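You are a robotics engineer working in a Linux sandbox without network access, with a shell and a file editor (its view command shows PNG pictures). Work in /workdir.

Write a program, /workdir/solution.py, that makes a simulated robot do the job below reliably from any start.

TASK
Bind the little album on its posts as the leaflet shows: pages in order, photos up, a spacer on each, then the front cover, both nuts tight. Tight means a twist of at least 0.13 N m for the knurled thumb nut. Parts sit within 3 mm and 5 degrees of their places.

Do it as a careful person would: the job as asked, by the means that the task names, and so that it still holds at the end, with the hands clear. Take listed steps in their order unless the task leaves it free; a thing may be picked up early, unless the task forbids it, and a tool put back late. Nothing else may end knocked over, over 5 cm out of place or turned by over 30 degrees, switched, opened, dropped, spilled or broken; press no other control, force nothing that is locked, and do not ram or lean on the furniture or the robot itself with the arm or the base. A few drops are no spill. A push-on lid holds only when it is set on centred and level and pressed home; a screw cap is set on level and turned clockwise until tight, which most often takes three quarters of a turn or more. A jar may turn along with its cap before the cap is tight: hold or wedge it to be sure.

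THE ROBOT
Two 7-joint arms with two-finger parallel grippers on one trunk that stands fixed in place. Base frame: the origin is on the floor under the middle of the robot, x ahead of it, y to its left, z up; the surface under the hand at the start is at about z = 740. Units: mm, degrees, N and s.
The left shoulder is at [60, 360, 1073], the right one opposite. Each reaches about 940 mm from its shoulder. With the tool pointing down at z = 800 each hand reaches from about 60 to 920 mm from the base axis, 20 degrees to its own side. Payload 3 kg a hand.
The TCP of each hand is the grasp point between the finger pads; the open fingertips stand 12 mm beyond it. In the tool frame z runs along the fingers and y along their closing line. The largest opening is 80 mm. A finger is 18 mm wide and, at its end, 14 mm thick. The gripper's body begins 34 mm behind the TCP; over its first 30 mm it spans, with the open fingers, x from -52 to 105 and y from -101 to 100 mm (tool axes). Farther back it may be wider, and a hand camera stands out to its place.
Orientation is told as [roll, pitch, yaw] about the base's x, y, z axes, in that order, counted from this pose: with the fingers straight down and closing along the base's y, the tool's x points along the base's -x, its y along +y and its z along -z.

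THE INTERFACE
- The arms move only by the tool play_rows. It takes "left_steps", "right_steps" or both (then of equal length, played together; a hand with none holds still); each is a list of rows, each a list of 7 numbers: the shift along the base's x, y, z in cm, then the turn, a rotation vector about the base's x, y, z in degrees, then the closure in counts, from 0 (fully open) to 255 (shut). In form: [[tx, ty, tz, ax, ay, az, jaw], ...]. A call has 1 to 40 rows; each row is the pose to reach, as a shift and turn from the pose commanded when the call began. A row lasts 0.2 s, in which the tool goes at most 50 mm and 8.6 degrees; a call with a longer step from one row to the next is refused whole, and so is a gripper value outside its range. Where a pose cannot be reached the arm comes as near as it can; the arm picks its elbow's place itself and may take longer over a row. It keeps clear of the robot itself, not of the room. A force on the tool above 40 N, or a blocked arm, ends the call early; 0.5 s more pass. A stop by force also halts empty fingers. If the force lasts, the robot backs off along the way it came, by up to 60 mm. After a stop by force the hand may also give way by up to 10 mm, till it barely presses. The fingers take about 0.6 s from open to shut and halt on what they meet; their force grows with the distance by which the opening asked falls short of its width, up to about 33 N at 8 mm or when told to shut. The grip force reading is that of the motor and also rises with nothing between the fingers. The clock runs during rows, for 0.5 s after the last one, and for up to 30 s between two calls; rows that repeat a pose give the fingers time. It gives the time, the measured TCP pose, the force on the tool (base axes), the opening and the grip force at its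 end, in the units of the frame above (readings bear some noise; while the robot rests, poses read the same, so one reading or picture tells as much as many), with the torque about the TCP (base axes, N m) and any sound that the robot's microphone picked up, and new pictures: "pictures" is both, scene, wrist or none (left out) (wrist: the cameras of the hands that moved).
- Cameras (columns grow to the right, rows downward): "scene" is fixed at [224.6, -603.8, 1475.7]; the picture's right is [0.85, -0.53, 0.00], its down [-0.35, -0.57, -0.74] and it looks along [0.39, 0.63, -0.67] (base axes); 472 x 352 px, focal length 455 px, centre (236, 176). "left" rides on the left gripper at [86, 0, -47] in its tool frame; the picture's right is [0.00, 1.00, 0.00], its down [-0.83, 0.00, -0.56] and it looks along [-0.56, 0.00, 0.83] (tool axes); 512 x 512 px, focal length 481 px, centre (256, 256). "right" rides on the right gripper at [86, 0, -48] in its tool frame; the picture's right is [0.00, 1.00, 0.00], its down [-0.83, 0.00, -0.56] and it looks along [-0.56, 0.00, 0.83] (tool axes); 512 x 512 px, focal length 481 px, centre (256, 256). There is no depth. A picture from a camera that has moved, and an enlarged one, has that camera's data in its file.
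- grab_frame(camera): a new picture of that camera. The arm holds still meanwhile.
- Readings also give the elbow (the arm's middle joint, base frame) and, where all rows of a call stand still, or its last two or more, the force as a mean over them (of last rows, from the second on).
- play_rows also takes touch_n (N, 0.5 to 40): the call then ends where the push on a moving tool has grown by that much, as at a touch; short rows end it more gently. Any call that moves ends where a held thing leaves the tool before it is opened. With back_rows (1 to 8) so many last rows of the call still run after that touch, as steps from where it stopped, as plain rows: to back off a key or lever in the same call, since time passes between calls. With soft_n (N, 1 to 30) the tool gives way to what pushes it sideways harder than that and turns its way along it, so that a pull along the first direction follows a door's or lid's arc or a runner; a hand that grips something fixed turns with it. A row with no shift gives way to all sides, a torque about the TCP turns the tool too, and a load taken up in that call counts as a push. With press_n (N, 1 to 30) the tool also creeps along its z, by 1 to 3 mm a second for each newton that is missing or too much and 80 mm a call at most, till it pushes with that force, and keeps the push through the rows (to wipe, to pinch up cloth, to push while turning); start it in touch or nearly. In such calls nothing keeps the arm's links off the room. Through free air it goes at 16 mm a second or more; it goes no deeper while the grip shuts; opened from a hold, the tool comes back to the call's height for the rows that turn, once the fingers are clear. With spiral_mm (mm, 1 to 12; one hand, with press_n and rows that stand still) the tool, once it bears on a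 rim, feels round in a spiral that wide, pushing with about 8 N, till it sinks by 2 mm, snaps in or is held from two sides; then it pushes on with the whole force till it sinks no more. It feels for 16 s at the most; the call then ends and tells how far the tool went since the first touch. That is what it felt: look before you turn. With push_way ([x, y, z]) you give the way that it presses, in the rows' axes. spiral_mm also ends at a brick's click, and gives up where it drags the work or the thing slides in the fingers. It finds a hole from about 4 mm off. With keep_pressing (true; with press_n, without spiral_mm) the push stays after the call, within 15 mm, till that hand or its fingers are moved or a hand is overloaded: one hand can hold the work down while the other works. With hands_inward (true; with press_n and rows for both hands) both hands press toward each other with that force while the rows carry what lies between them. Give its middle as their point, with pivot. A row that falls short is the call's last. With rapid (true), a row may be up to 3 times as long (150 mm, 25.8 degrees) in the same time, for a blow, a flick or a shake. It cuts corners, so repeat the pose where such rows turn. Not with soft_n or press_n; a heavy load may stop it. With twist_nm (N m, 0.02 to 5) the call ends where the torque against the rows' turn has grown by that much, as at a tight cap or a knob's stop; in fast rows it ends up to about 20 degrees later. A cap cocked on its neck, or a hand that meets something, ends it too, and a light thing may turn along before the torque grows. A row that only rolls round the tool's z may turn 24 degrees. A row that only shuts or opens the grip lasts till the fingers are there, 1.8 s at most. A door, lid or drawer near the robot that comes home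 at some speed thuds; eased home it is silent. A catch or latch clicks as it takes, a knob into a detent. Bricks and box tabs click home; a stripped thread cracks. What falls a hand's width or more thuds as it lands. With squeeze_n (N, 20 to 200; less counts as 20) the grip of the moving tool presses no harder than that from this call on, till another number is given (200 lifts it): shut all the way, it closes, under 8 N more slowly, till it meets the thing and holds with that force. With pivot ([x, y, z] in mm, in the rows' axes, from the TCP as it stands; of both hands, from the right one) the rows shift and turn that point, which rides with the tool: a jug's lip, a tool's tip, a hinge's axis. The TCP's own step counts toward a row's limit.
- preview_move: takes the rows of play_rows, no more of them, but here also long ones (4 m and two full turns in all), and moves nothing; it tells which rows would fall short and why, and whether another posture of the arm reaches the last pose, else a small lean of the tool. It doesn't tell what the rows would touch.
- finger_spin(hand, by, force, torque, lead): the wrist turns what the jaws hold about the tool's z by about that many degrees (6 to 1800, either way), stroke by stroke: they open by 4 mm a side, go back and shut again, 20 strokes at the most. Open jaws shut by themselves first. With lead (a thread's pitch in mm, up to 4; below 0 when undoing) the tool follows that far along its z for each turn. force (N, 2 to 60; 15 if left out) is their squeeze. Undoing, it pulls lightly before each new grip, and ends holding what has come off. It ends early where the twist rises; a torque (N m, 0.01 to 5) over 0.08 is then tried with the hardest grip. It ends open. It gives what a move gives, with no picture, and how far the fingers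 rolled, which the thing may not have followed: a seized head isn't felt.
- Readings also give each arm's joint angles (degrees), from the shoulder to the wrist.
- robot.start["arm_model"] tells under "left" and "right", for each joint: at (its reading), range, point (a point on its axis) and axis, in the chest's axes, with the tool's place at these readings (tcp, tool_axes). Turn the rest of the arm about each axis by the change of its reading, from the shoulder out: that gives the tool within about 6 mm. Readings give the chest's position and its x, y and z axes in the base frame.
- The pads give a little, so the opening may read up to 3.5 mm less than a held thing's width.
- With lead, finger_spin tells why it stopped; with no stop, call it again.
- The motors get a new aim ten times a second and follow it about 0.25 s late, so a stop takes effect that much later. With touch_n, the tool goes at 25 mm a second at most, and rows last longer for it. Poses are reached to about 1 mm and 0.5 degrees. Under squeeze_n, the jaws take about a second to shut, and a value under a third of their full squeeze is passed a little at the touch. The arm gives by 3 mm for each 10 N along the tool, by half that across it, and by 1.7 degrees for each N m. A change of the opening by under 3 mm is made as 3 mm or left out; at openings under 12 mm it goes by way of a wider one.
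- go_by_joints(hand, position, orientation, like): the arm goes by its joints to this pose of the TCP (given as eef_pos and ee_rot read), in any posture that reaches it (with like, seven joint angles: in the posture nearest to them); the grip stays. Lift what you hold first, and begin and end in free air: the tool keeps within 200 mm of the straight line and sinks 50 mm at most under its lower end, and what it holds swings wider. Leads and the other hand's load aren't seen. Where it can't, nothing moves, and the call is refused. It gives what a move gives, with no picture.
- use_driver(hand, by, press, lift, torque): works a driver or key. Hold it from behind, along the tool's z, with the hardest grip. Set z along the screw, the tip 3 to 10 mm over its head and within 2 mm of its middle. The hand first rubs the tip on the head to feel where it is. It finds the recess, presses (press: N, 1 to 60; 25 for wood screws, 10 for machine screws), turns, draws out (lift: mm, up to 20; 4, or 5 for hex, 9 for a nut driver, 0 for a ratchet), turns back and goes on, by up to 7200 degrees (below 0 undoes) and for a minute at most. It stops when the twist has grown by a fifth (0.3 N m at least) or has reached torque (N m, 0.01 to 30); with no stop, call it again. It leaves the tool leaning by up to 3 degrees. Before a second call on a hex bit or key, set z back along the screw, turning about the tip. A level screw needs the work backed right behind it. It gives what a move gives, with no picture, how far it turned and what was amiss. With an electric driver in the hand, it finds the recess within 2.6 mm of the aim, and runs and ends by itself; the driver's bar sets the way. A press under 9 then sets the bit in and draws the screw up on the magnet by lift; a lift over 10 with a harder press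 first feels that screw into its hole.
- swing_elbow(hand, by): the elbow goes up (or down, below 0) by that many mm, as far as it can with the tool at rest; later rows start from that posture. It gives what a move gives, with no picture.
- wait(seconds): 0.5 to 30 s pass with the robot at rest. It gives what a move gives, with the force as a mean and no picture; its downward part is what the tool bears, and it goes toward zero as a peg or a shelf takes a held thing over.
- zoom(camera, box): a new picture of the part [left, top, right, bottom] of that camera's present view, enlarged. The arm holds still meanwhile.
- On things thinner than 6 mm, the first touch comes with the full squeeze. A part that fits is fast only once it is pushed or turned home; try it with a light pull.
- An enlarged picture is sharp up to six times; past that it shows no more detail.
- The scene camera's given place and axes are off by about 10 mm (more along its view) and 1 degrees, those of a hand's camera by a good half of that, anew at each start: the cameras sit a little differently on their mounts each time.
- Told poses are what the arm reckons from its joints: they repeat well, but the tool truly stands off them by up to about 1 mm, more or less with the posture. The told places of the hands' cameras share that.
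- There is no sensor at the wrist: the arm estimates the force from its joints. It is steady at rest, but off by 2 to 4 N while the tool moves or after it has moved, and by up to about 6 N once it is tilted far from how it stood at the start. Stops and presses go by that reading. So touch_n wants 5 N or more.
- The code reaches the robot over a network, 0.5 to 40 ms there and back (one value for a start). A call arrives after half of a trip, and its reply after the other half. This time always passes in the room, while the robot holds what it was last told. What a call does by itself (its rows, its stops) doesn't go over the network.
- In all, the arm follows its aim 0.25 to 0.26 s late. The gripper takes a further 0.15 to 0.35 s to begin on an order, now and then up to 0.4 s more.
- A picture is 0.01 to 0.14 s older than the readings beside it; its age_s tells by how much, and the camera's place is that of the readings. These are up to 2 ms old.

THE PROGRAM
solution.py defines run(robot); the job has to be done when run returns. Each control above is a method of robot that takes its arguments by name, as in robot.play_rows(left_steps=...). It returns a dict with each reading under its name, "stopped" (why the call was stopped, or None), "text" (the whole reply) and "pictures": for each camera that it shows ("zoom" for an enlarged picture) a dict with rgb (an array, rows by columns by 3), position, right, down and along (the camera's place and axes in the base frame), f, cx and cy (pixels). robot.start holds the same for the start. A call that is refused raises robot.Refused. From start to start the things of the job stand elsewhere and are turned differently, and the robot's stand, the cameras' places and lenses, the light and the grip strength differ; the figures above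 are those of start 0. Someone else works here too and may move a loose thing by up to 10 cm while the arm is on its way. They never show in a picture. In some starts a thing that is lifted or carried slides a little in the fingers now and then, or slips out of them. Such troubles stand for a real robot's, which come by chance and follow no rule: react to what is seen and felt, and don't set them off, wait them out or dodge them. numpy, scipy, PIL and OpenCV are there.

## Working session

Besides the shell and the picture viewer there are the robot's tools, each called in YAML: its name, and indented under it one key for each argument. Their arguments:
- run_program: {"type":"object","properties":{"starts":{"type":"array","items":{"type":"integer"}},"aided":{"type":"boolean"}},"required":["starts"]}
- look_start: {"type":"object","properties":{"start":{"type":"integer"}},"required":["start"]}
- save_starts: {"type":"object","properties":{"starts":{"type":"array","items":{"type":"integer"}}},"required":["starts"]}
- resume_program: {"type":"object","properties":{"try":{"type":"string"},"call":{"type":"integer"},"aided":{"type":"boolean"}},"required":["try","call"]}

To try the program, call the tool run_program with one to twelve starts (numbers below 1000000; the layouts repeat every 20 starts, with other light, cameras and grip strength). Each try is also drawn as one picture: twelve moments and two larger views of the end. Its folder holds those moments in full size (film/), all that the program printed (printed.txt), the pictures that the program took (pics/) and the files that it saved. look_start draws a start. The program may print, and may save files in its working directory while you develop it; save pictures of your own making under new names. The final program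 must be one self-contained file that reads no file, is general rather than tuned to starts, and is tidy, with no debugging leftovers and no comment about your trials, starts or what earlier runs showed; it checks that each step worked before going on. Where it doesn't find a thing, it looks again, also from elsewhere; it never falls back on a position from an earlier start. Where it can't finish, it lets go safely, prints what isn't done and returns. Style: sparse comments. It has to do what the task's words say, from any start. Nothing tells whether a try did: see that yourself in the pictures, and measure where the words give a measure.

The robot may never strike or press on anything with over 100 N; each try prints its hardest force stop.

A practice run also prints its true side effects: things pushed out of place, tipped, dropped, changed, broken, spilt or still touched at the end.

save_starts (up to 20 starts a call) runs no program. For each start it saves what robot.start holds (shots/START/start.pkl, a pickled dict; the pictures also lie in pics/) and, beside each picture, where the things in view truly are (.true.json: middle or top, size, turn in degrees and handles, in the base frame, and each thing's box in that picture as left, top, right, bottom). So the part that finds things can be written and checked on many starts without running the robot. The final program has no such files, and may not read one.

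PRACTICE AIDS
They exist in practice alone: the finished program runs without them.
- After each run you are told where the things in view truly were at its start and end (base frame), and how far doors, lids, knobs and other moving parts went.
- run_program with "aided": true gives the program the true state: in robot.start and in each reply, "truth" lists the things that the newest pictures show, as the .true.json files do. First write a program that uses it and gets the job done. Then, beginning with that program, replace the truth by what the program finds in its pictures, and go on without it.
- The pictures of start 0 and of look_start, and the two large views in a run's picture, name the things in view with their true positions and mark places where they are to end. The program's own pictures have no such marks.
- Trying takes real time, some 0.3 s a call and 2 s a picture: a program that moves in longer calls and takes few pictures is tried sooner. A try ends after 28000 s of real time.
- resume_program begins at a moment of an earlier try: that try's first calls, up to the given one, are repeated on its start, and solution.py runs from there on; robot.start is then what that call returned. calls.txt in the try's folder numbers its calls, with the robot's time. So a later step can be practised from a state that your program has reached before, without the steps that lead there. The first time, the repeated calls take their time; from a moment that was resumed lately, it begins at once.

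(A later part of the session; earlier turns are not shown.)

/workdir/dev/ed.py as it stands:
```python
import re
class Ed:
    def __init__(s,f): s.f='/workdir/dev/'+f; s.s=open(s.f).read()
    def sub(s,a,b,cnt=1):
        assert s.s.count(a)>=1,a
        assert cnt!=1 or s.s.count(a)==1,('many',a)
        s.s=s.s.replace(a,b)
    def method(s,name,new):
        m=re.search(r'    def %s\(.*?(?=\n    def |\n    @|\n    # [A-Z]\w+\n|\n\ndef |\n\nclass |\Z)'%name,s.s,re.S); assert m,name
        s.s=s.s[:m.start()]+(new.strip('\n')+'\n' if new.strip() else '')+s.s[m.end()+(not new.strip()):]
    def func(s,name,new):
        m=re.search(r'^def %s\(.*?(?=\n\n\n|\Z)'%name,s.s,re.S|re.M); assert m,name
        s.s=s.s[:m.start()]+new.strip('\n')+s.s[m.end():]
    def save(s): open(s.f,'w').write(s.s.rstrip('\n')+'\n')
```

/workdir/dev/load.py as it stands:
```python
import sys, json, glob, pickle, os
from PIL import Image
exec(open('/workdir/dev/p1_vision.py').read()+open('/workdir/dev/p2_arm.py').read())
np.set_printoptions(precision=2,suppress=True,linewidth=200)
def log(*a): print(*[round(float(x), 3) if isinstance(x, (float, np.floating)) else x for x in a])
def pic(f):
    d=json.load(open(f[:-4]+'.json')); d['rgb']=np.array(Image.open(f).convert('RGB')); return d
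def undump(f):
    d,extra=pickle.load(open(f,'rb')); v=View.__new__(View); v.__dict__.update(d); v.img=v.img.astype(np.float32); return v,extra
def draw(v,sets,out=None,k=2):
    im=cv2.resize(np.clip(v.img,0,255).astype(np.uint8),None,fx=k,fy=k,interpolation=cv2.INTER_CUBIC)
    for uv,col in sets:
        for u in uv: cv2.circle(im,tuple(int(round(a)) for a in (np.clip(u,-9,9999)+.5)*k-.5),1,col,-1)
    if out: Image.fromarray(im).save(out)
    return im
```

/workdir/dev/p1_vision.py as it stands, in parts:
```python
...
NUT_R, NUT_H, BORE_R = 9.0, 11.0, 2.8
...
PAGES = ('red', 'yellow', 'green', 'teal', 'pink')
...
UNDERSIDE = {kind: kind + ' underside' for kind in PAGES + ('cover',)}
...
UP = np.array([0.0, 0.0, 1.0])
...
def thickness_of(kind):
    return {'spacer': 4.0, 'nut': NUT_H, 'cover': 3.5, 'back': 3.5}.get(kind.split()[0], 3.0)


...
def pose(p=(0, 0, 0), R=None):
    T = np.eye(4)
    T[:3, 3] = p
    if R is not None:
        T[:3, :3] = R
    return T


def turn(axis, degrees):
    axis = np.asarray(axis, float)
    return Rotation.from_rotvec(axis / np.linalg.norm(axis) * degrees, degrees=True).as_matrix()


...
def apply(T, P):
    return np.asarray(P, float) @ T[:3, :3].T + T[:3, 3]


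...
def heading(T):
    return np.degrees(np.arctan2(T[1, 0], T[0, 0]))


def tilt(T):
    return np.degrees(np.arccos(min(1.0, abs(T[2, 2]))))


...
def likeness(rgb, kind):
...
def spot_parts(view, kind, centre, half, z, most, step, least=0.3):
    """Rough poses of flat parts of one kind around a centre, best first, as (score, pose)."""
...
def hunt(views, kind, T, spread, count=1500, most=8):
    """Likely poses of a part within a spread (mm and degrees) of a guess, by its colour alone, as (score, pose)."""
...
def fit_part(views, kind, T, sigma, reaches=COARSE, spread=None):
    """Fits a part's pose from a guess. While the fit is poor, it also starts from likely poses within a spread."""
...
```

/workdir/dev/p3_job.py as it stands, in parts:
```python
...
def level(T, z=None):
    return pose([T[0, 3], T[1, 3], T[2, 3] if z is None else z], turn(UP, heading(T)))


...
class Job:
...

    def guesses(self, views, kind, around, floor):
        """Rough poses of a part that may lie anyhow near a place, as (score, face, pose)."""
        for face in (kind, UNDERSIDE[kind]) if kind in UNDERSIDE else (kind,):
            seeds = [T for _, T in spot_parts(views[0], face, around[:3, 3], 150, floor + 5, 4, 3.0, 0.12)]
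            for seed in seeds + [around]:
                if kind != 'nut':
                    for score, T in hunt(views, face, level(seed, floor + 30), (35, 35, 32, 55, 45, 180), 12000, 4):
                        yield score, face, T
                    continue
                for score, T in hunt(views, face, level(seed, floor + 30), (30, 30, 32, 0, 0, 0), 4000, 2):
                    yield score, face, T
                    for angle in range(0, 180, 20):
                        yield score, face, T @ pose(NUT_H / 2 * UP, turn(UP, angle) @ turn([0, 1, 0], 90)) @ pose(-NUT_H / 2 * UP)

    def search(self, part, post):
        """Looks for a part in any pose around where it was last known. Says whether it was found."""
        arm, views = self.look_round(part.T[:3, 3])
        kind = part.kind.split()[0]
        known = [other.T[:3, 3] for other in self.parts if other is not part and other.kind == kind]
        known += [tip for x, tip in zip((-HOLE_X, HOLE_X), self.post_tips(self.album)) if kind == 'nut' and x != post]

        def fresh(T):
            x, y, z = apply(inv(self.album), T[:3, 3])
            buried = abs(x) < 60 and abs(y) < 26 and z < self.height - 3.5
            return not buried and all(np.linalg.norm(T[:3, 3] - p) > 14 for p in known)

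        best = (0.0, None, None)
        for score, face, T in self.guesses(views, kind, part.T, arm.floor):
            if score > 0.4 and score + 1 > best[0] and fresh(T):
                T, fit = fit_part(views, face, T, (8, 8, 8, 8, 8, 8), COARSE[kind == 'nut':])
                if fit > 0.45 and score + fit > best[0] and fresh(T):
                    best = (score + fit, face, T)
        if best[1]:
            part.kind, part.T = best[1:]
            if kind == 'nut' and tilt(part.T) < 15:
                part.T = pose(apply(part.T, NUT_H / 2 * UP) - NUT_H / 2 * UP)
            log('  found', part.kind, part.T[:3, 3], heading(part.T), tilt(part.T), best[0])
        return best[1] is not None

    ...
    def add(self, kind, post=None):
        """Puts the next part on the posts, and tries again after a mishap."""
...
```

View /tmp/m.png

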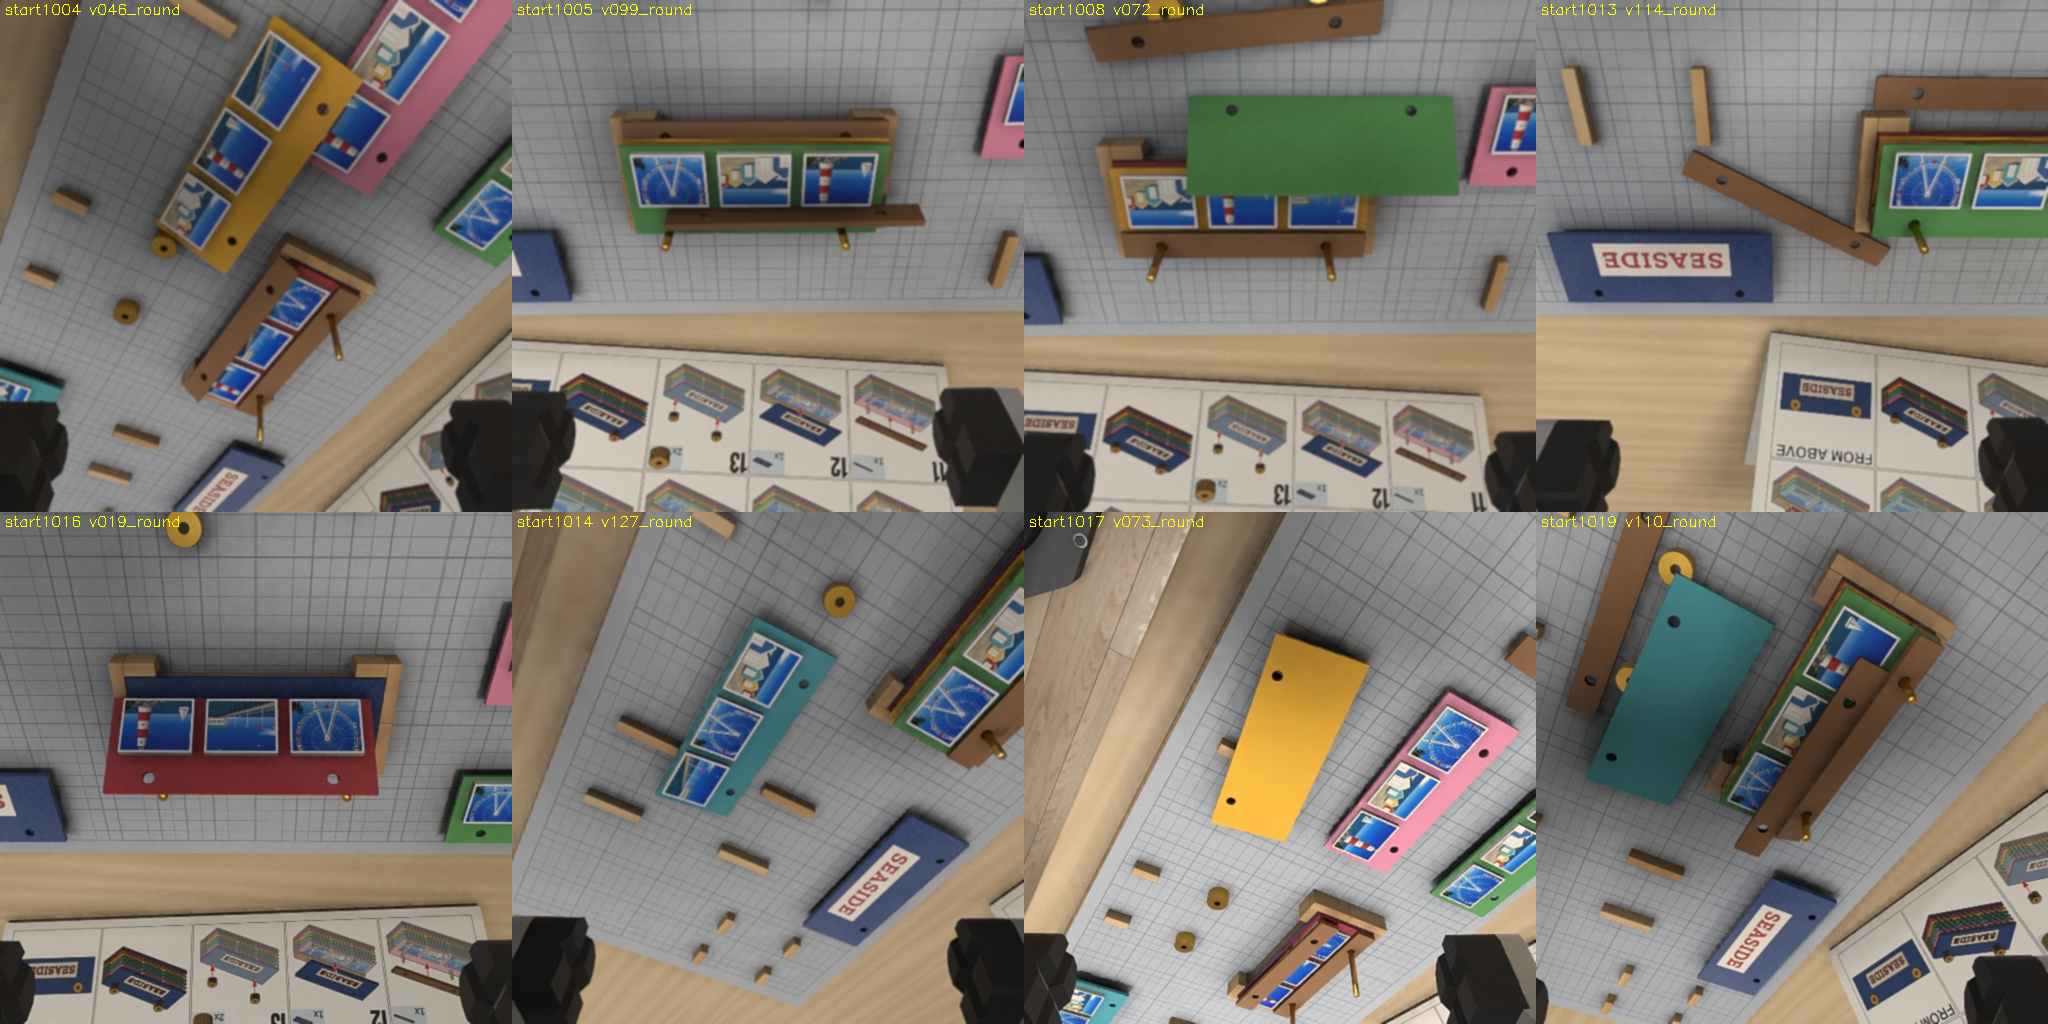

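```bash
cd /workdir; ls runs | tr '\n' ' '; echo; for f in runs/0[01]*/log.txt runs/02[012]*/log.txt; do if grep -q -E "left the tool|slid in|not in the fingers" $f; then echo == $f; grep -B4 -A4 -E "left the tool|slid in|not in the fingers" $f | cut -c1-170 | head -14; fi; done
```

```text
002_start1 003_start0 004_start1 005_start2 006_start2 007_start0 007_start3 008_start10 008_start2 008_start3 009_start10 009_start2 009_start7 010_start2 011_start2 012_start2 013_start21 013_start24 013_start26 013_start27 014_start27 015_start27 016_start27 017_start21 017_start24 017_start26 017_start27 018_start24 019_start24 020_start24 021_start21 021_start25 021_start26 021_start29 022_start24 023_start1004 023_start1005 023_start1008 023_start1013 023_start1014 023_start1016 023_start1017 023_start1019 023_start25 023_start30 023_start31 023_start32 
== runs/017_start21/log.txt
nut right  0.97 [ 0.  0. 14.] [ 0.  0. -1.] t 529.0
[98]  loc nut [ 665.77 -122.63  754.47] -0.0 0.0 0.96
[99]  loc nut [ 666.77 -122.38  754.52] -0.0 0.0 0.66
[100]  held [-0.06  0.07  1.11 -0.01 -1.    0.  ] 1.0 17.2
TROUBLE the right arm stopped: stopped in row 9 (right hand): the held thing left the tool; the commanded pose is now the measured one
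  at [ 758.62 -120.24  834.46] 0.0 551.7 stopped in row 9 (right hand): the held thing left the tool; the commanded pose is now the measured one
[101]   truth knurled thumb nut [717.0, -92.0, 759.0] 36.0 180
   truth knurled thumb nut [680.0, -205.0, 759.0] -90.0 0
[102][103][104]
== runs/017_start26/log.txt
teal right  1.69 [15.  0.  4.] [ 0.  0. -1.] t 461.6
[74]  loc teal [ 635.15 -230.01  763.9 ] -90.26 0.27 0.8
[75]  loc teal [ 634.93 -230.21  764.33] -90.25 0.2 0.99
[76]  held [-0.28 -0.58  0.19 -0.61  0.17 -0.19] 0.93 56.8
TROUBLE the right arm stopped: stopped in row 10 (right hand): the held thing left the tool; the commanded pose is now the measured one
  at [ 700.23 -153.75  804.31] 30.4 472.9 stopped in row 10 (right hand): the held thing left the tool; the commanded pose is now the measured one
[77]   truth teal album page [687.0, -125.0, 763.0] -90.0 5
teal right  1.69 [15.  0.  4.] [ 0.  0. -1.] t 484.5
[78]  loc teal [ 690.83 -221.57  753.14] -86.22 2.98 0.22
TROUBLE the teal page is not where it was
== runs/021_start25/log.txt
nut right  0.83 [ 0.  0. 14.] [ 0.  0. -1.] t 1721.9
[100]  loc nut [754.88 -19.12 809.3 ] 0.0 0.0 0.62
[101]  loc nut [754.94 -19.67 809.3 ] 0.0 0.0 0.92
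[102]  held [ 0.01 -0.16 -0.11 -0.4   1.14 -0.  ] 0.91 16.1
TROUBLE the right arm stopped: stopped in row 7 (right hand): the held thing left the tool; the commanded pose is now the measured one
  at [755.06 -80.05 840.53] 0.0 1735.4 stopped in row 7 (right hand): the held thing left the tool; the commanded pose is now the measured one
[103]   truth knurled thumb nut [826.0, -28.0, 801.0] -21.0 24
[104][105][106]  found nut [ 821.31 -126.7   796.1 ] -0.0 0.0 1.13
nut right  1.09 [ 0.  0. 14.] [ 0.  0. -1.] t 1749.8
[107]  loc nut [ 820.9  -127.16  796.1 ] -0.0 0.0 0.43
== runs/021_start26/log.txt
spacer left  6.99 [-17.83  -0.34   5.9 ] [ 0.21  0.09 -0.97] t 425.1
[69]  loc spacer [805.01 360.1  764.  ] 0.26 0.21 0.99
[70]  loc spacer [805.48 360.04 764.01] 0.21 0.25 0.93
[71]  held [-0.31  0.39 -0.17  0.28  0.15 -0.11] 0.95 17.2
TROUBLE the left arm stopped: stopped in row 18 (left hand): the held thing left the tool; the commanded pose is now the measured one
  at [797.24 141.5  816.16] 0.0 441.2 stopped in row 18 (left hand): the held thing left the tool; the commanded pose is now the measured one
[72]   truth spacer strip [804.0, -19.0, 795.0] -90.0 0
   truth spacer strip [808.0, 152.0, 756.0] -48.0 0
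   truth spacer strip [804.0, -20.0, 782.0] 90.0 0
   truth spacer strip [805.0, -20.0, 788.0] 90.0 0
```

```bash
cd /workdir; for d in runs/013* runs/017* runs/021*; do echo == $d; grep -A2 TROUBLE $d/log.txt | cut -c1-150 | head -8; done; python3 - <<'E'
import pickle
d=pickle.load(open('/workdir/shots/0/start.pkl','rb'))
print(d.keys()); print(d['arm_model']['left'])
E
```

```text
== runs/013_start21
== runs/013_start24
== runs/013_start26
== runs/013_start27
== runs/017_start21
TROUBLE the front cover is not seen flat on the stack
  at [ 784.3  -169.39  898.6 ] 67.8 515.3 None
[94]   truth front cover [785.0, -171.0, 808.0] -90.0 5
--
TROUBLE the right arm stopped: stopped in row 9 (right hand): the held thing left the tool; the commanded pose is now the measured one
  at [ 758.62 -120.24  834.46] 0.0 551.7 stopped in row 9 (right hand): the held thing left the tool; the commanded pose is now the measured one
[101]   truth knurled thumb nut [717.0, -92.0, 759.0] 36.0 180
== runs/017_start24
== runs/017_start26
TROUBLE the spacer is not seen well in the fingers
  at [806.64 -39.75 822.3 ] 17.2 197.6 stopped in row 5 (right hand): the force on the tool changed by as much as was asked; the commanded pose now li
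[26]   truth spacer strip [805.0, 305.0, 766.0] 0.0 0
--
TROUBLE the spacer does not go on the posts
  at [805.24 -36.75 834.3 ] 17.2 314.9 None
[48]   truth spacer strip [805.0, 305.0, 766.0] 0.0 0
--
== runs/017_start27
== runs/021_start21
== runs/021_start25
TROUBLE the nut does not get tight
  at [ 754.65 -118.98  822.79] 29.8 1709.0 None
[96]   truth knurled thumb nut [755.0, -120.0, 814.0] -133.0 0
--
TROUBLE the right arm stopped: stopped in row 7 (right hand): the held thing left the tool; the commanded pose is now the measured one
  at [755.06 -80.05 840.53] 0.0 1735.4 stopped in row 7 (right hand): the held thing left the tool; the commanded pose is now the measured one
[103]   truth knurled thumb nut [826.0, -28.0, 801.0] -21.0 24
--
== runs/021_start26
TROUBLE the left arm stopped: stopped in row 18 (left hand): the held thing left the tool; the commanded pose is now the measured one
  at [797.24 141.5  816.16] 0.0 441.2 stopped in row 18 (left hand): the held thing left the tool; the commanded pose is now the measured one
[72]   truth spacer strip [804.0, -19.0, 795.0] -90.0 0
--
TROUBLE the nut is not where it was
  at [679.8  -53.99 787.34] 30.0 1002.8 None
[102]   truth knurled thumb nut [805.0, 31.0, 814.0] 170.0 0
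== runs/021_start29
dict_keys(['stopped', 'text', 't', 'left_eef_pos', 'left_ee_rot', 'left_ft_force', 'left_torque', 'left_width', 'left_grip_force', 'left_joint angles', 'left_elbow', 'right_eef_pos', 'right_ee_rot', 'right_ft_force', 'right_torque', 'right_width', 'right_grip_force', 'right_joint angles', 'right_elbow', 'chest position', 'chest axes', 'pictures', 'arm_model'])
{'at': [10.58, -2.33, 5.19, 131.22, 0.28, 51.08, 15.51], 'range': [[-164.0, 164.0], [-99.0, 99.0], [-164.0, 164.0], [6.0, 174.0], [-164.0, 164.0], [-33.0, 179.0], [-209.0, 119.0]], 'point': [[60.0, 360.0, 0.0], [60.0, 360.0, 0.0], [47.4, 362.4, 315.7], [126.7, 340.0, 319.1], [464.4, 245.3, 142.1], [464.4, 245.3, 142.1], [549.2, 221.7, 35.2]], 'axis': [[0.0, 0.0, -1.0], [0.1835, 0.983, 0.0], [0.0399, -0.0075, -0.9992], [0.2716, 0.9624, 0.0037], [-0.7496, 0.2092, 0.628], [0.2687, 0.9632, -0.0002], [-0.0003, 0.0002, 1.0]], 'slides': [False, False, False, False, False, False, False], 'tcp': [549.2, 221.6, -64.8], 'tool_axes': [[-1.0, 0.0012, -0.0003], [0.0012, 1.0, -0.0002], [0.0003, -0.0002, -1.0]]}
```

```bash
cd /workdir; cat > dev/offline.py <<'E'
exec(open('/workdir/dev/load.py').read()+open('/workdir/dev/p3_job.py').read())
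import time
def dump(*a,**k): pass
def load_job(f, robot=None):
    d=pickle.load(open(f,'rb'))
    job=Job.__new__(Job); job.robot=robot
    def mk(c,x):
        o=c.__new__(c); o.__dict__.update(x); return o
    job.__dict__.update({k:v for k,v in d.items() if k[0]!='_'})
    job.parts=[mk(Part,x) for x in d['_parts']]; job.rests=[mk(Part,x) for x in d['_rests']]
    job.arms=[mk(Arm,x) for x in d['_arms']]; job.active=job.arms[d['_active']]
    job.target=job.parts[d['_target']] if d['_target'] is not None else None
    return job
E
cat > /tmp/a.py <<'E'
exec(open('/workdir/dev/offline.py').read())
R='runs/023_start1004/'
job=load_job(R+'state_294.1.pkl')
views=[undump(f)[0] for f in sorted(glob.glob(R+'v04[567]*'))]
spot=undump(glob.glob(R+'v045*')[0])[1]['spot']; print(spot)
t=time.time()
for score,face,T in job.guesses(views,'yellow',pose(spot),754):
    if score>0.3:
        X,fit=fit_part(views,face,T,(8,)*6)
        print(face,round(score,2),T[:3,3],round(heading(T)),round(tilt(T)),'->',X[:3,3],round(heading(X)),round(tilt(X)),round(fit,2))
print(time.time()-t)
print([v.grey for v in views])
ims=[np.dstack([likeness(v.img,'yellow')*255]*3).astype(np.uint8) for v in views]
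Image.fromarray(np.vstack([np.hstack(ims),np.hstack([np.clip(v.img,0,255).astype(np.uint8) for v in views])])).save('/tmp/m.png')
E
python3 /tmp/a.py
```

```text
[666.7  -74.91 754.42]
yellow 0.67 [684.42 -51.   764.81] 87 10 -> [682.54 -52.63 770.19] 88 4 0.29
yellow 0.67 [685.06 -51.53 769.31] 88 2 -> [682.88 -52.57 771.62] 88 0 0.28
yellow 0.66 [682.09 -50.74 762.77] 88 15 -> [682.1  -52.59 768.86] 89 8 0.29
yellow 0.66 [683.23 -51.89 767.43] 89 7 -> [682.63 -52.65 770.61] 88 3 0.29
yellow 0.4 [655.7   10.33 752.  ] -108 42 -> [653.63  10.27 752.46] -105 42 0.26
yellow 0.39 [689.62  10.09 758.59] 81 45 -> [686.1   -5.29 759.15] 83 43 0.19
yellow 0.39 [662.72  39.23 760.92] -108 32 -> [652.13  42.07 760.39] -94 22 0.27
yellow 0.39 [691.67  10.74 752.58] 80 39 -> [690.24   6.77 747.49] 82 33 0.19
yellow 0.41 [ 684.72 -112.79  765.66] 101 48 -> [ 685.35 -106.71  757.84] 98 42 0.16
yellow 0.39 [ 683.13 -113.42  764.02] 99 47 -> [ 684.14 -114.47  759.79] 96 42 0.15
yellow 0.39 [ 684.56 -113.76  762.03] 97 46 -> [ 683.93 -114.51  759.83] 96 43 0.15
yellow 0.39 [ 686.7  -114.66  761.11] 97 45 -> [ 684.81 -113.49  758.18] 95 39 0.16
yellow 0.67 [681.97 -51.54 781.54] 90 37 -> [682.59 -52.53 776.89] 89 19 0.28
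yellow 0.67 [683.7  -50.48 775.82] 89 22 -> [682.5  -52.51 776.41] 89 20 0.28
yellow 0.67 [683.31 -50.27 777.76] 89 37 -> [682.73 -52.53 776.58] 89 18 0.31
yellow 0.66 [679.82 -50.37 781.71] 89 45 -> [682.07 -52.5  778.57] 89 24 0.24
yellow underside 0.62 [668.26 -52.25 763.44] -90 40 -> [674.35 -51.88 755.05] -91 41 0.33
yellow underside 0.61 [664.6  -54.88 765.91] -89 50 -> [665.46 -50.93 767.95] -89 55 0.32
yellow underside 0.61 [666.58 -51.39 760.47] -91 48 -> [670.19 -53.31 750.43] -91 53 0.32
yellow underside 0.61 [664.53 -52.66 768.56] -91 53 -> [668.01 -48.23 758.53] -89 54 0.34
yellow underside 0.36 [646.49 -74.38 809.34] -117 48 -> [649.6  -80.29 799.31] -104 47 0.15
yellow underside 0.35 [650.07 -89.57 793.93] -108 39 -> [652.08 -82.06 794.5 ] -96 45 0.22
yellow underside 0.35 [646.22 -73.8  787.2 ] -93 25 -> [646.67 -68.66 776.27] -87 18 0.24
yellow underside 0.35 [645.45 -72.14 810.19] -110 44 -> [651.5  -81.38 795.72] -92 45 0.28
yellow underside 0.63 [659.57 -52.23 777.09] 91 44 -> [652.41 -50.58 795.19] 89 45 0.32
yellow underside 0.63 [662.37 -51.42 773.11] 90 45 -> [652.71 -49.6  794.62] 89 45 0.3
yellow underside 0.62 [666.71 -52.25 760.51] -91 49 -> [670.2  -52.78 750.46] -91 53 0.32
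yellow underside 0.61 [668.43 -50.19 765.85] -91 43 -> [674.24 -52.16 755.27] -91 41 0.32
9.832144021987915
[array([-0.  ,  0.04], dtype=float32), array([-0.  ,  0.04], dtype=float32), array([0.  , 0.03], dtype=float32)]
```

View /tmp/m.png

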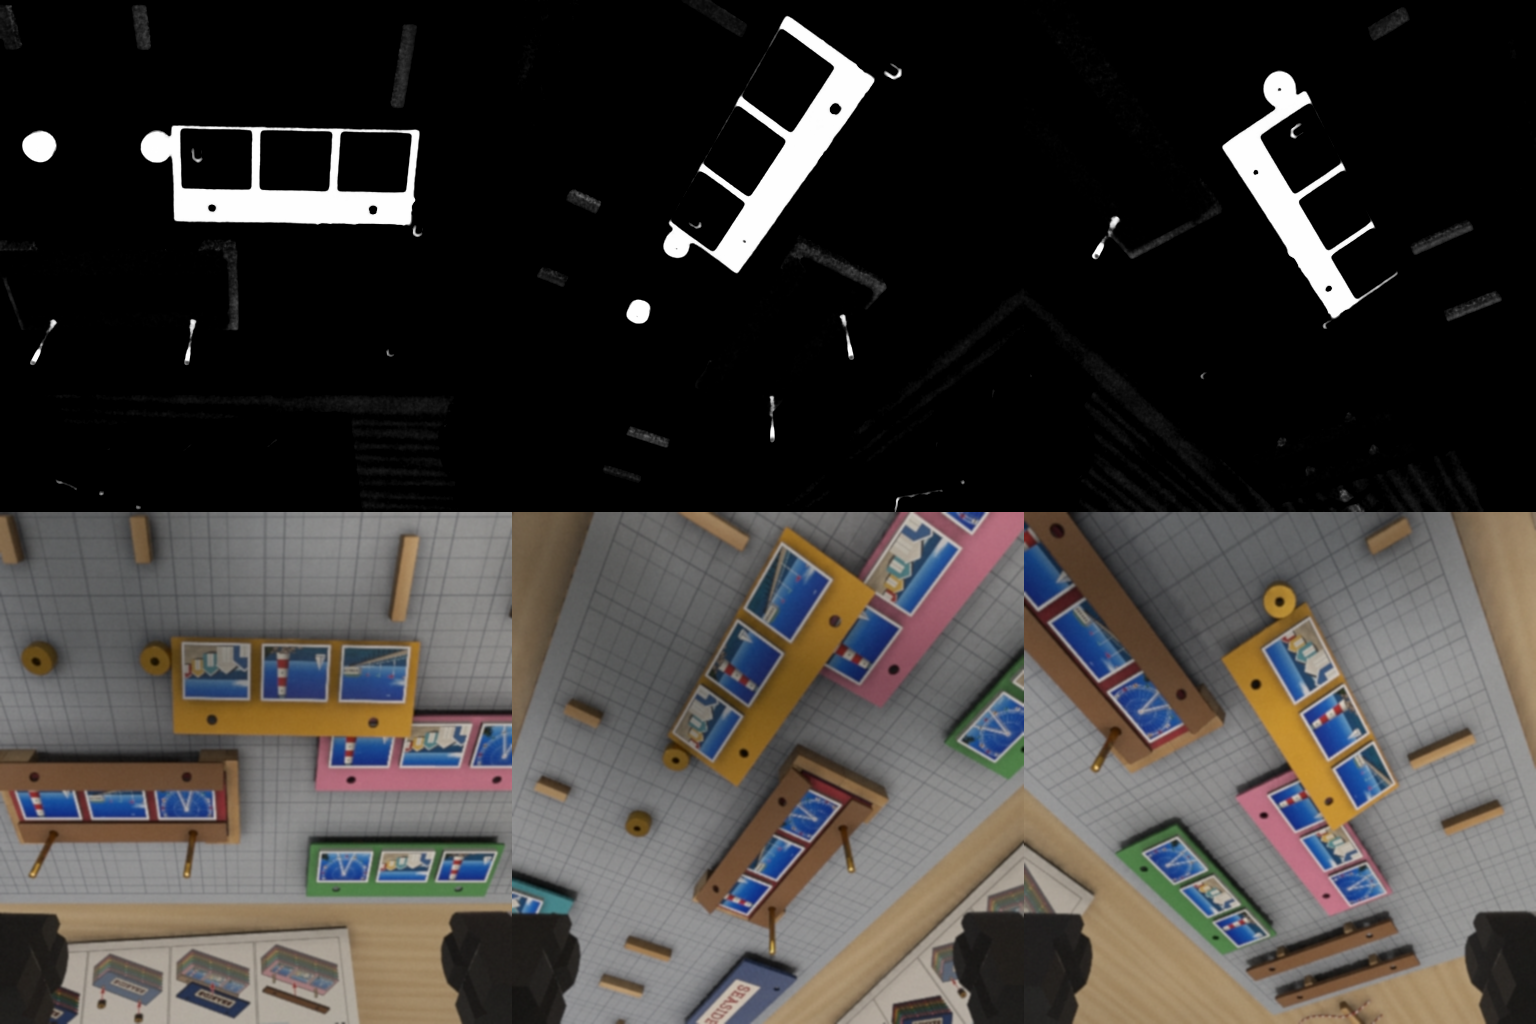

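```bash
cd /workdir; python3 - <<'E'
import sys
sys.path.insert(0,'dev')
from ed import Ed
e=Ed('p3_job.py')
e.method('guesses','''
    def guesses(self, views, kind, around, floor):
        """Rough poses of a part that may lie anyhow near a place, as (score, face, pose)."""
        for face in (kind, UNDERSIDE[kind]) if kind in UNDERSIDE else (kind,):
            seeds = [T for _, T in spot_parts(views[0], face, around[:3, 3], 150, floor + 5, 4, 3.0, 0.12)]
            if kind == 'nut':
                hunts = [(seed, (30, 30, 32, 0, 0, 0), 4000) for seed in seeds + [around]]
            else:
                hunts = [(seed @ pose(R=turn(UP, flip)), (35, 35, 32, 65, 35, 12), 8000) for seed in seeds
                         for flip in ((0, 180) if face in PAGES + ('cover',) else (0,))]
                hunts.append((around, (45, 45, 32, 65, 45, 180), 20000))
            for seed, spread, count in hunts:
                for score, T in hunt(views, face, level(seed, floor + 30), spread, count, 3):
                    yield score, face, T
                    if face != kind:
                        yield score, face, T @ pose(R=turn(UP, 180))
                    for angle in range(0, 180, 20) if kind == 'nut' else ():
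                        yield score, face, T @ pose(NUT_H / 2 * UP, turn(UP, angle) @ turn([0, 1, 0], 90)) @ pose(-NUT_H / 2 * UP)
''')
e.sub('''        best = (0.0, None, None)
        for score, face, T in self.guesses(views, kind, part.T, arm.floor):''','''        best = (0.0, None, None)
        for score, face, T in sorted(self.guesses(views, kind, part.T, arm.floor), key=lambda guess: -guess[0]):''')
e.save()
E
cat > dev/search_test.py <<'E'
exec(open('/workdir/dev/offline.py').read())
import re
def cases(dirs):
    for R in dirs:
        L=open(R+'/log.txt').read().split('TROUBLE')[1:]
        for blk in L:
            st=re.search(r'state_([\d.]+)\n\[(\d+)\]\[(\d+)\]\[(\d+)\]',blk)
            if not st: continue
            fs=[glob.glob(R+'/v%03d_round.pkl'%int(st.group(i))) for i in (2,3,4)]
            if not all(fs): continue
            tr=[(np.array(eval(m[0])),m[1],m[2]) for m in re.findall(r'truth [a-z ]+ (\[.*?\]) (\S+) (\S+)',blk)]
            yield R,R+'/state_%s.pkl'%st.group(1),[f[0] for f in fs],tr
_log=log
def log(*a): pass
seen=set()
for R,st,fs,tr in cases(sys.argv[1:]):
    key=(R,str(tr))
    if key in seen: continue
    seen.add(key)
    job=load_job(st); views=[undump(f)[0] for f in fs]; spot=undump(fs[0])[1]['spot']
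    part=job.target; part.T=level(part.T); part.T[:3,3]=spot
    job.look_round=lambda *a:(job.active,views)
    t=time.time(); ok=job.search(part,None if part.kind!='nut' else (-50,50)['nut' in job.stack])
    c=apply(part.T,[0,0,thickness_of(part.kind)/2])
    near=min(tr,key=lambda q:np.linalg.norm(q[0]-c)) if tr else None
    print(R[-9:],fs[0][-14:-10],ok,part.kind,c.round(),round(heading(part.T)),round(tilt(part.T)),'roll',round(np.degrees(np.arcsin(part.T[2,1]))),'|',near and (near[0]-c).round(),near and near[1:],round(time.time()-t),flush=True)
E
(python3 dev/search_test.py runs/023_start10{04,05,08,13} > /tmp/s1.txt 2>&1 &  python3 dev/search_test.py runs/023_start10{14,16,17,19} > /tmp/s2.txt 2>&1; wait); cat /tmp/s1.txt /tmp/s2.txt
```

```text
start1004 v019 True red [ 724. -189.  773.] -90 0 roll 0 | [-1.  0.  0.] ('-90.0', '0') 18
start1004 v032 True spacer [ 722. -170.  780.] -90 1 roll -1 | [-1.  0. -1.] ('-90.0', '0') 6
start1004 v045 True yellow [648. -52. 766.] -91 19 roll 19 | [-1. -0.  1.] ('-91.0', '19') 16
start1005 v019 True red [ 722. -143.  773.] -90 1 roll 0 | [-2. -0.  0.] ('-90.0', '0') 15
start1005 v032 True spacer [707. -69. 778.] -90 36 roll 36 | [-1.  0. -2.] ('-90.0', '36') 7
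start1005 v045 True yellow [628.  80. 762.] -90 12 roll -12 | [-0. -0.  1.] ('-90.0', '12') 19
start1005 v064 True spacer [ 756. -280.  770.] -140 2 roll 0 | [-1. -1. -1.] ('40.0', '3') 5
start1005 v081 True green [644.  93. 768.] 42 9 roll -6 | [-1.  0.  2.] ('42.0', '10') 21
start1005 v099 True spacer [748. -47. 799.] 91 85 roll -85 | [ 6.  1. 21.] ('-84.0', '11') 6
start1005 v113 True spacer [756. -70. 806.] 90 20 roll 20 | [-1. -1. -0.] ('-90.0', '21') 8
start1005 v121 True spacer [757. -70. 807.] 90 19 roll 19 | [-1. -0. -1.] ('-90.0', '20') 5
start1005 v129 False spacer [756. -70. 807.] -90 0 roll 0 | [ 0.  1. -1.] ('-90.0', '20') 6
start1005 v137 True spacer [756. -69. 807.] 90 18 roll 18 | [-0. -0. -1.] ('-90.0', '20') 5
start1005 v145 False spacer [756. -70. 807.] -90 0 roll 0 | [ 0.  1. -1.] ('-90.0', '20') 7
start1005 v153 True spacer [756. -69. 807.] 90 19 roll 19 | [-0. -0. -1.] ('-90.0', '20') 7
start1005 v161 False spacer [756. -69. 808.] -90 0 roll 0 | [ 0.  0. -2.] ('-90.0', '20') 5
start1005 v169 False spacer [755. -69. 807.] -90 0 roll 0 | [ 1. -0. -0.] ('-90.0', '20') 5
start1008 v019 True red [723. -91. 773.] -90 0 roll 0 | [0. 2. 0.] ('-90.0', '0') 20
start1008 v032 True spacer [638. -71. 765.] 95 25 roll 24 | [-0.  2. -1.] ('-85.0', '24') 6
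start1008 v045 True yellow [722. -53. 779.] -90 0 roll 0 | [-0.  2.  1.] ('-90.0', '0') 16
start1008 v058 True spacer [ 755. -338.  768.] 27 10 roll -5 | [ 0.  2. -1.] ('27.0', '9') 5
start1008 v072 True green underside [695. -26. 776.] 90 45 roll -45 | [49.  1. 34.] ('-93.0', '57') 11
start1013 v019 True red [623. -58. 770.] -89 1 roll -1 | [-1.  0.  3.] ('-89.0', '0') 13
start1013 v034 True spacer [622. -21. 778.] 89 3 roll 3 | [0. 0. 1.] ('-90.0', '0') 6
start1013 v047 True yellow [536. 119. 761.] -89 11 roll -11 | [-0.  1.  1.] ('-90.0', '10') 16
start1013 v064 True spacer [588. -22. 756.] 90 0 roll 0 | [-0. -0. -0.] ('-90.0', '0') 6
start1013 v079 True green [671. 102. 791.] -85 26 roll 5 | [-1.  0.  1.] ('-85.0', '26') 10
start1013 v099 True spacer [ 662. -141.  753.] 59 6 roll -6 | [-1. -0.  3.] ('60.0', '0') 5
start1013 v114 True spacer [ 667. -143.  753.] 61 5 roll 5 | [-2.  0.  3.] ('61.0', '0') 5
start1013 v138 True teal [ 504. -203.  764.] -91 1 roll -1 | [-1. -1.  3.] ('-90.0', '0') 14
start1013 v158 False spacer [ 603. -101.  765.] -1 0 roll 0 | [-15.  79.  -9.] ('-90.0', '0') 6
start1014 v019 True red [ 703. -136.  765.] -90 7 roll 0 | [-0.  1.  2.] ('-90.0', '7') 16
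start1014 v032 True spacer [632.  30. 767.] -91 1 roll -1 | [ 1.  0. -0.] ('-91.0', '0') 5
start1014 v045 True yellow [635. 169. 761.] -90 11 roll -11 | [1. 0. 1.] ('-90.0', '10') 18
start1014 v062 True spacer [737.  51. 786.] 90 2 roll -2 | [0. 1. 0.] ('-90.0', '180') 6
start1014 v097 True spacer [790.  21. 757.] 88 2 roll 2 | [ 0.  1. -1.] ('87.0', '0') 7
start1014 v126 True teal [ 635. -111.  761.] -90 11 roll -11 | [-0.  1.  1.] ('-90.0', '10') 15
start1016 v019 True red [586. -77. 795.] -90 55 roll 55 | [-2. -0.  1.] ('-90.0', '55') 17
start1017 v019 True red [672. -66. 771.] -86 0 roll 0 | [0. 1. 2.] ('-86.0', '0') 21
start1017 v047 True spacer [672. -21. 778.] 90 11 roll -11 | [1. 1. 1.] ('-90.0', '0') 5
start1017 v060 True yellow [596.  97. 766.] -94 20 roll 20 | [-1.  1.  1.] ('-93.0', '20') 17
start1017 v072 True yellow underside [549. 176. 769.] 101 1 roll 1 | [ 0.  1. -2.] ('-79.0', '180') 11
start1019 v019 True red [564. -82. 770.] -90 3 roll 0 | [-1. -1.  1.] ('-90.0', '3') 18
start1019 v032 True spacer [458.  30. 756.] 90 0 roll 0 | [-0.  0. -0.] ('-90.0', '0') 5
start1019 v045 True yellow [470. 192. 763.] -90 14 roll -14 | [-0. -0.  1.] ('-90.0', '14') 21
start1019 v062 True spacer [606. 175. 764.] 123 10 roll 9 | [-0. -0.  0.] ('-57.0', '9') 6
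start1019 v075 True green [623. 138. 796.] -85 23 roll -5 | [-1.  0.  1.] ('-86.0', '23') 18
start1019 v092 True spacer [589.   8. 793.] 90 5 roll 4 | [ 15.  23. -11.] ('90.0', '0') 5
start1019 v109 True teal underside [507.  -9. 764.] 88 10 roll 10 | [-0. -1. -3.] ('-92.0', '171') 11
```

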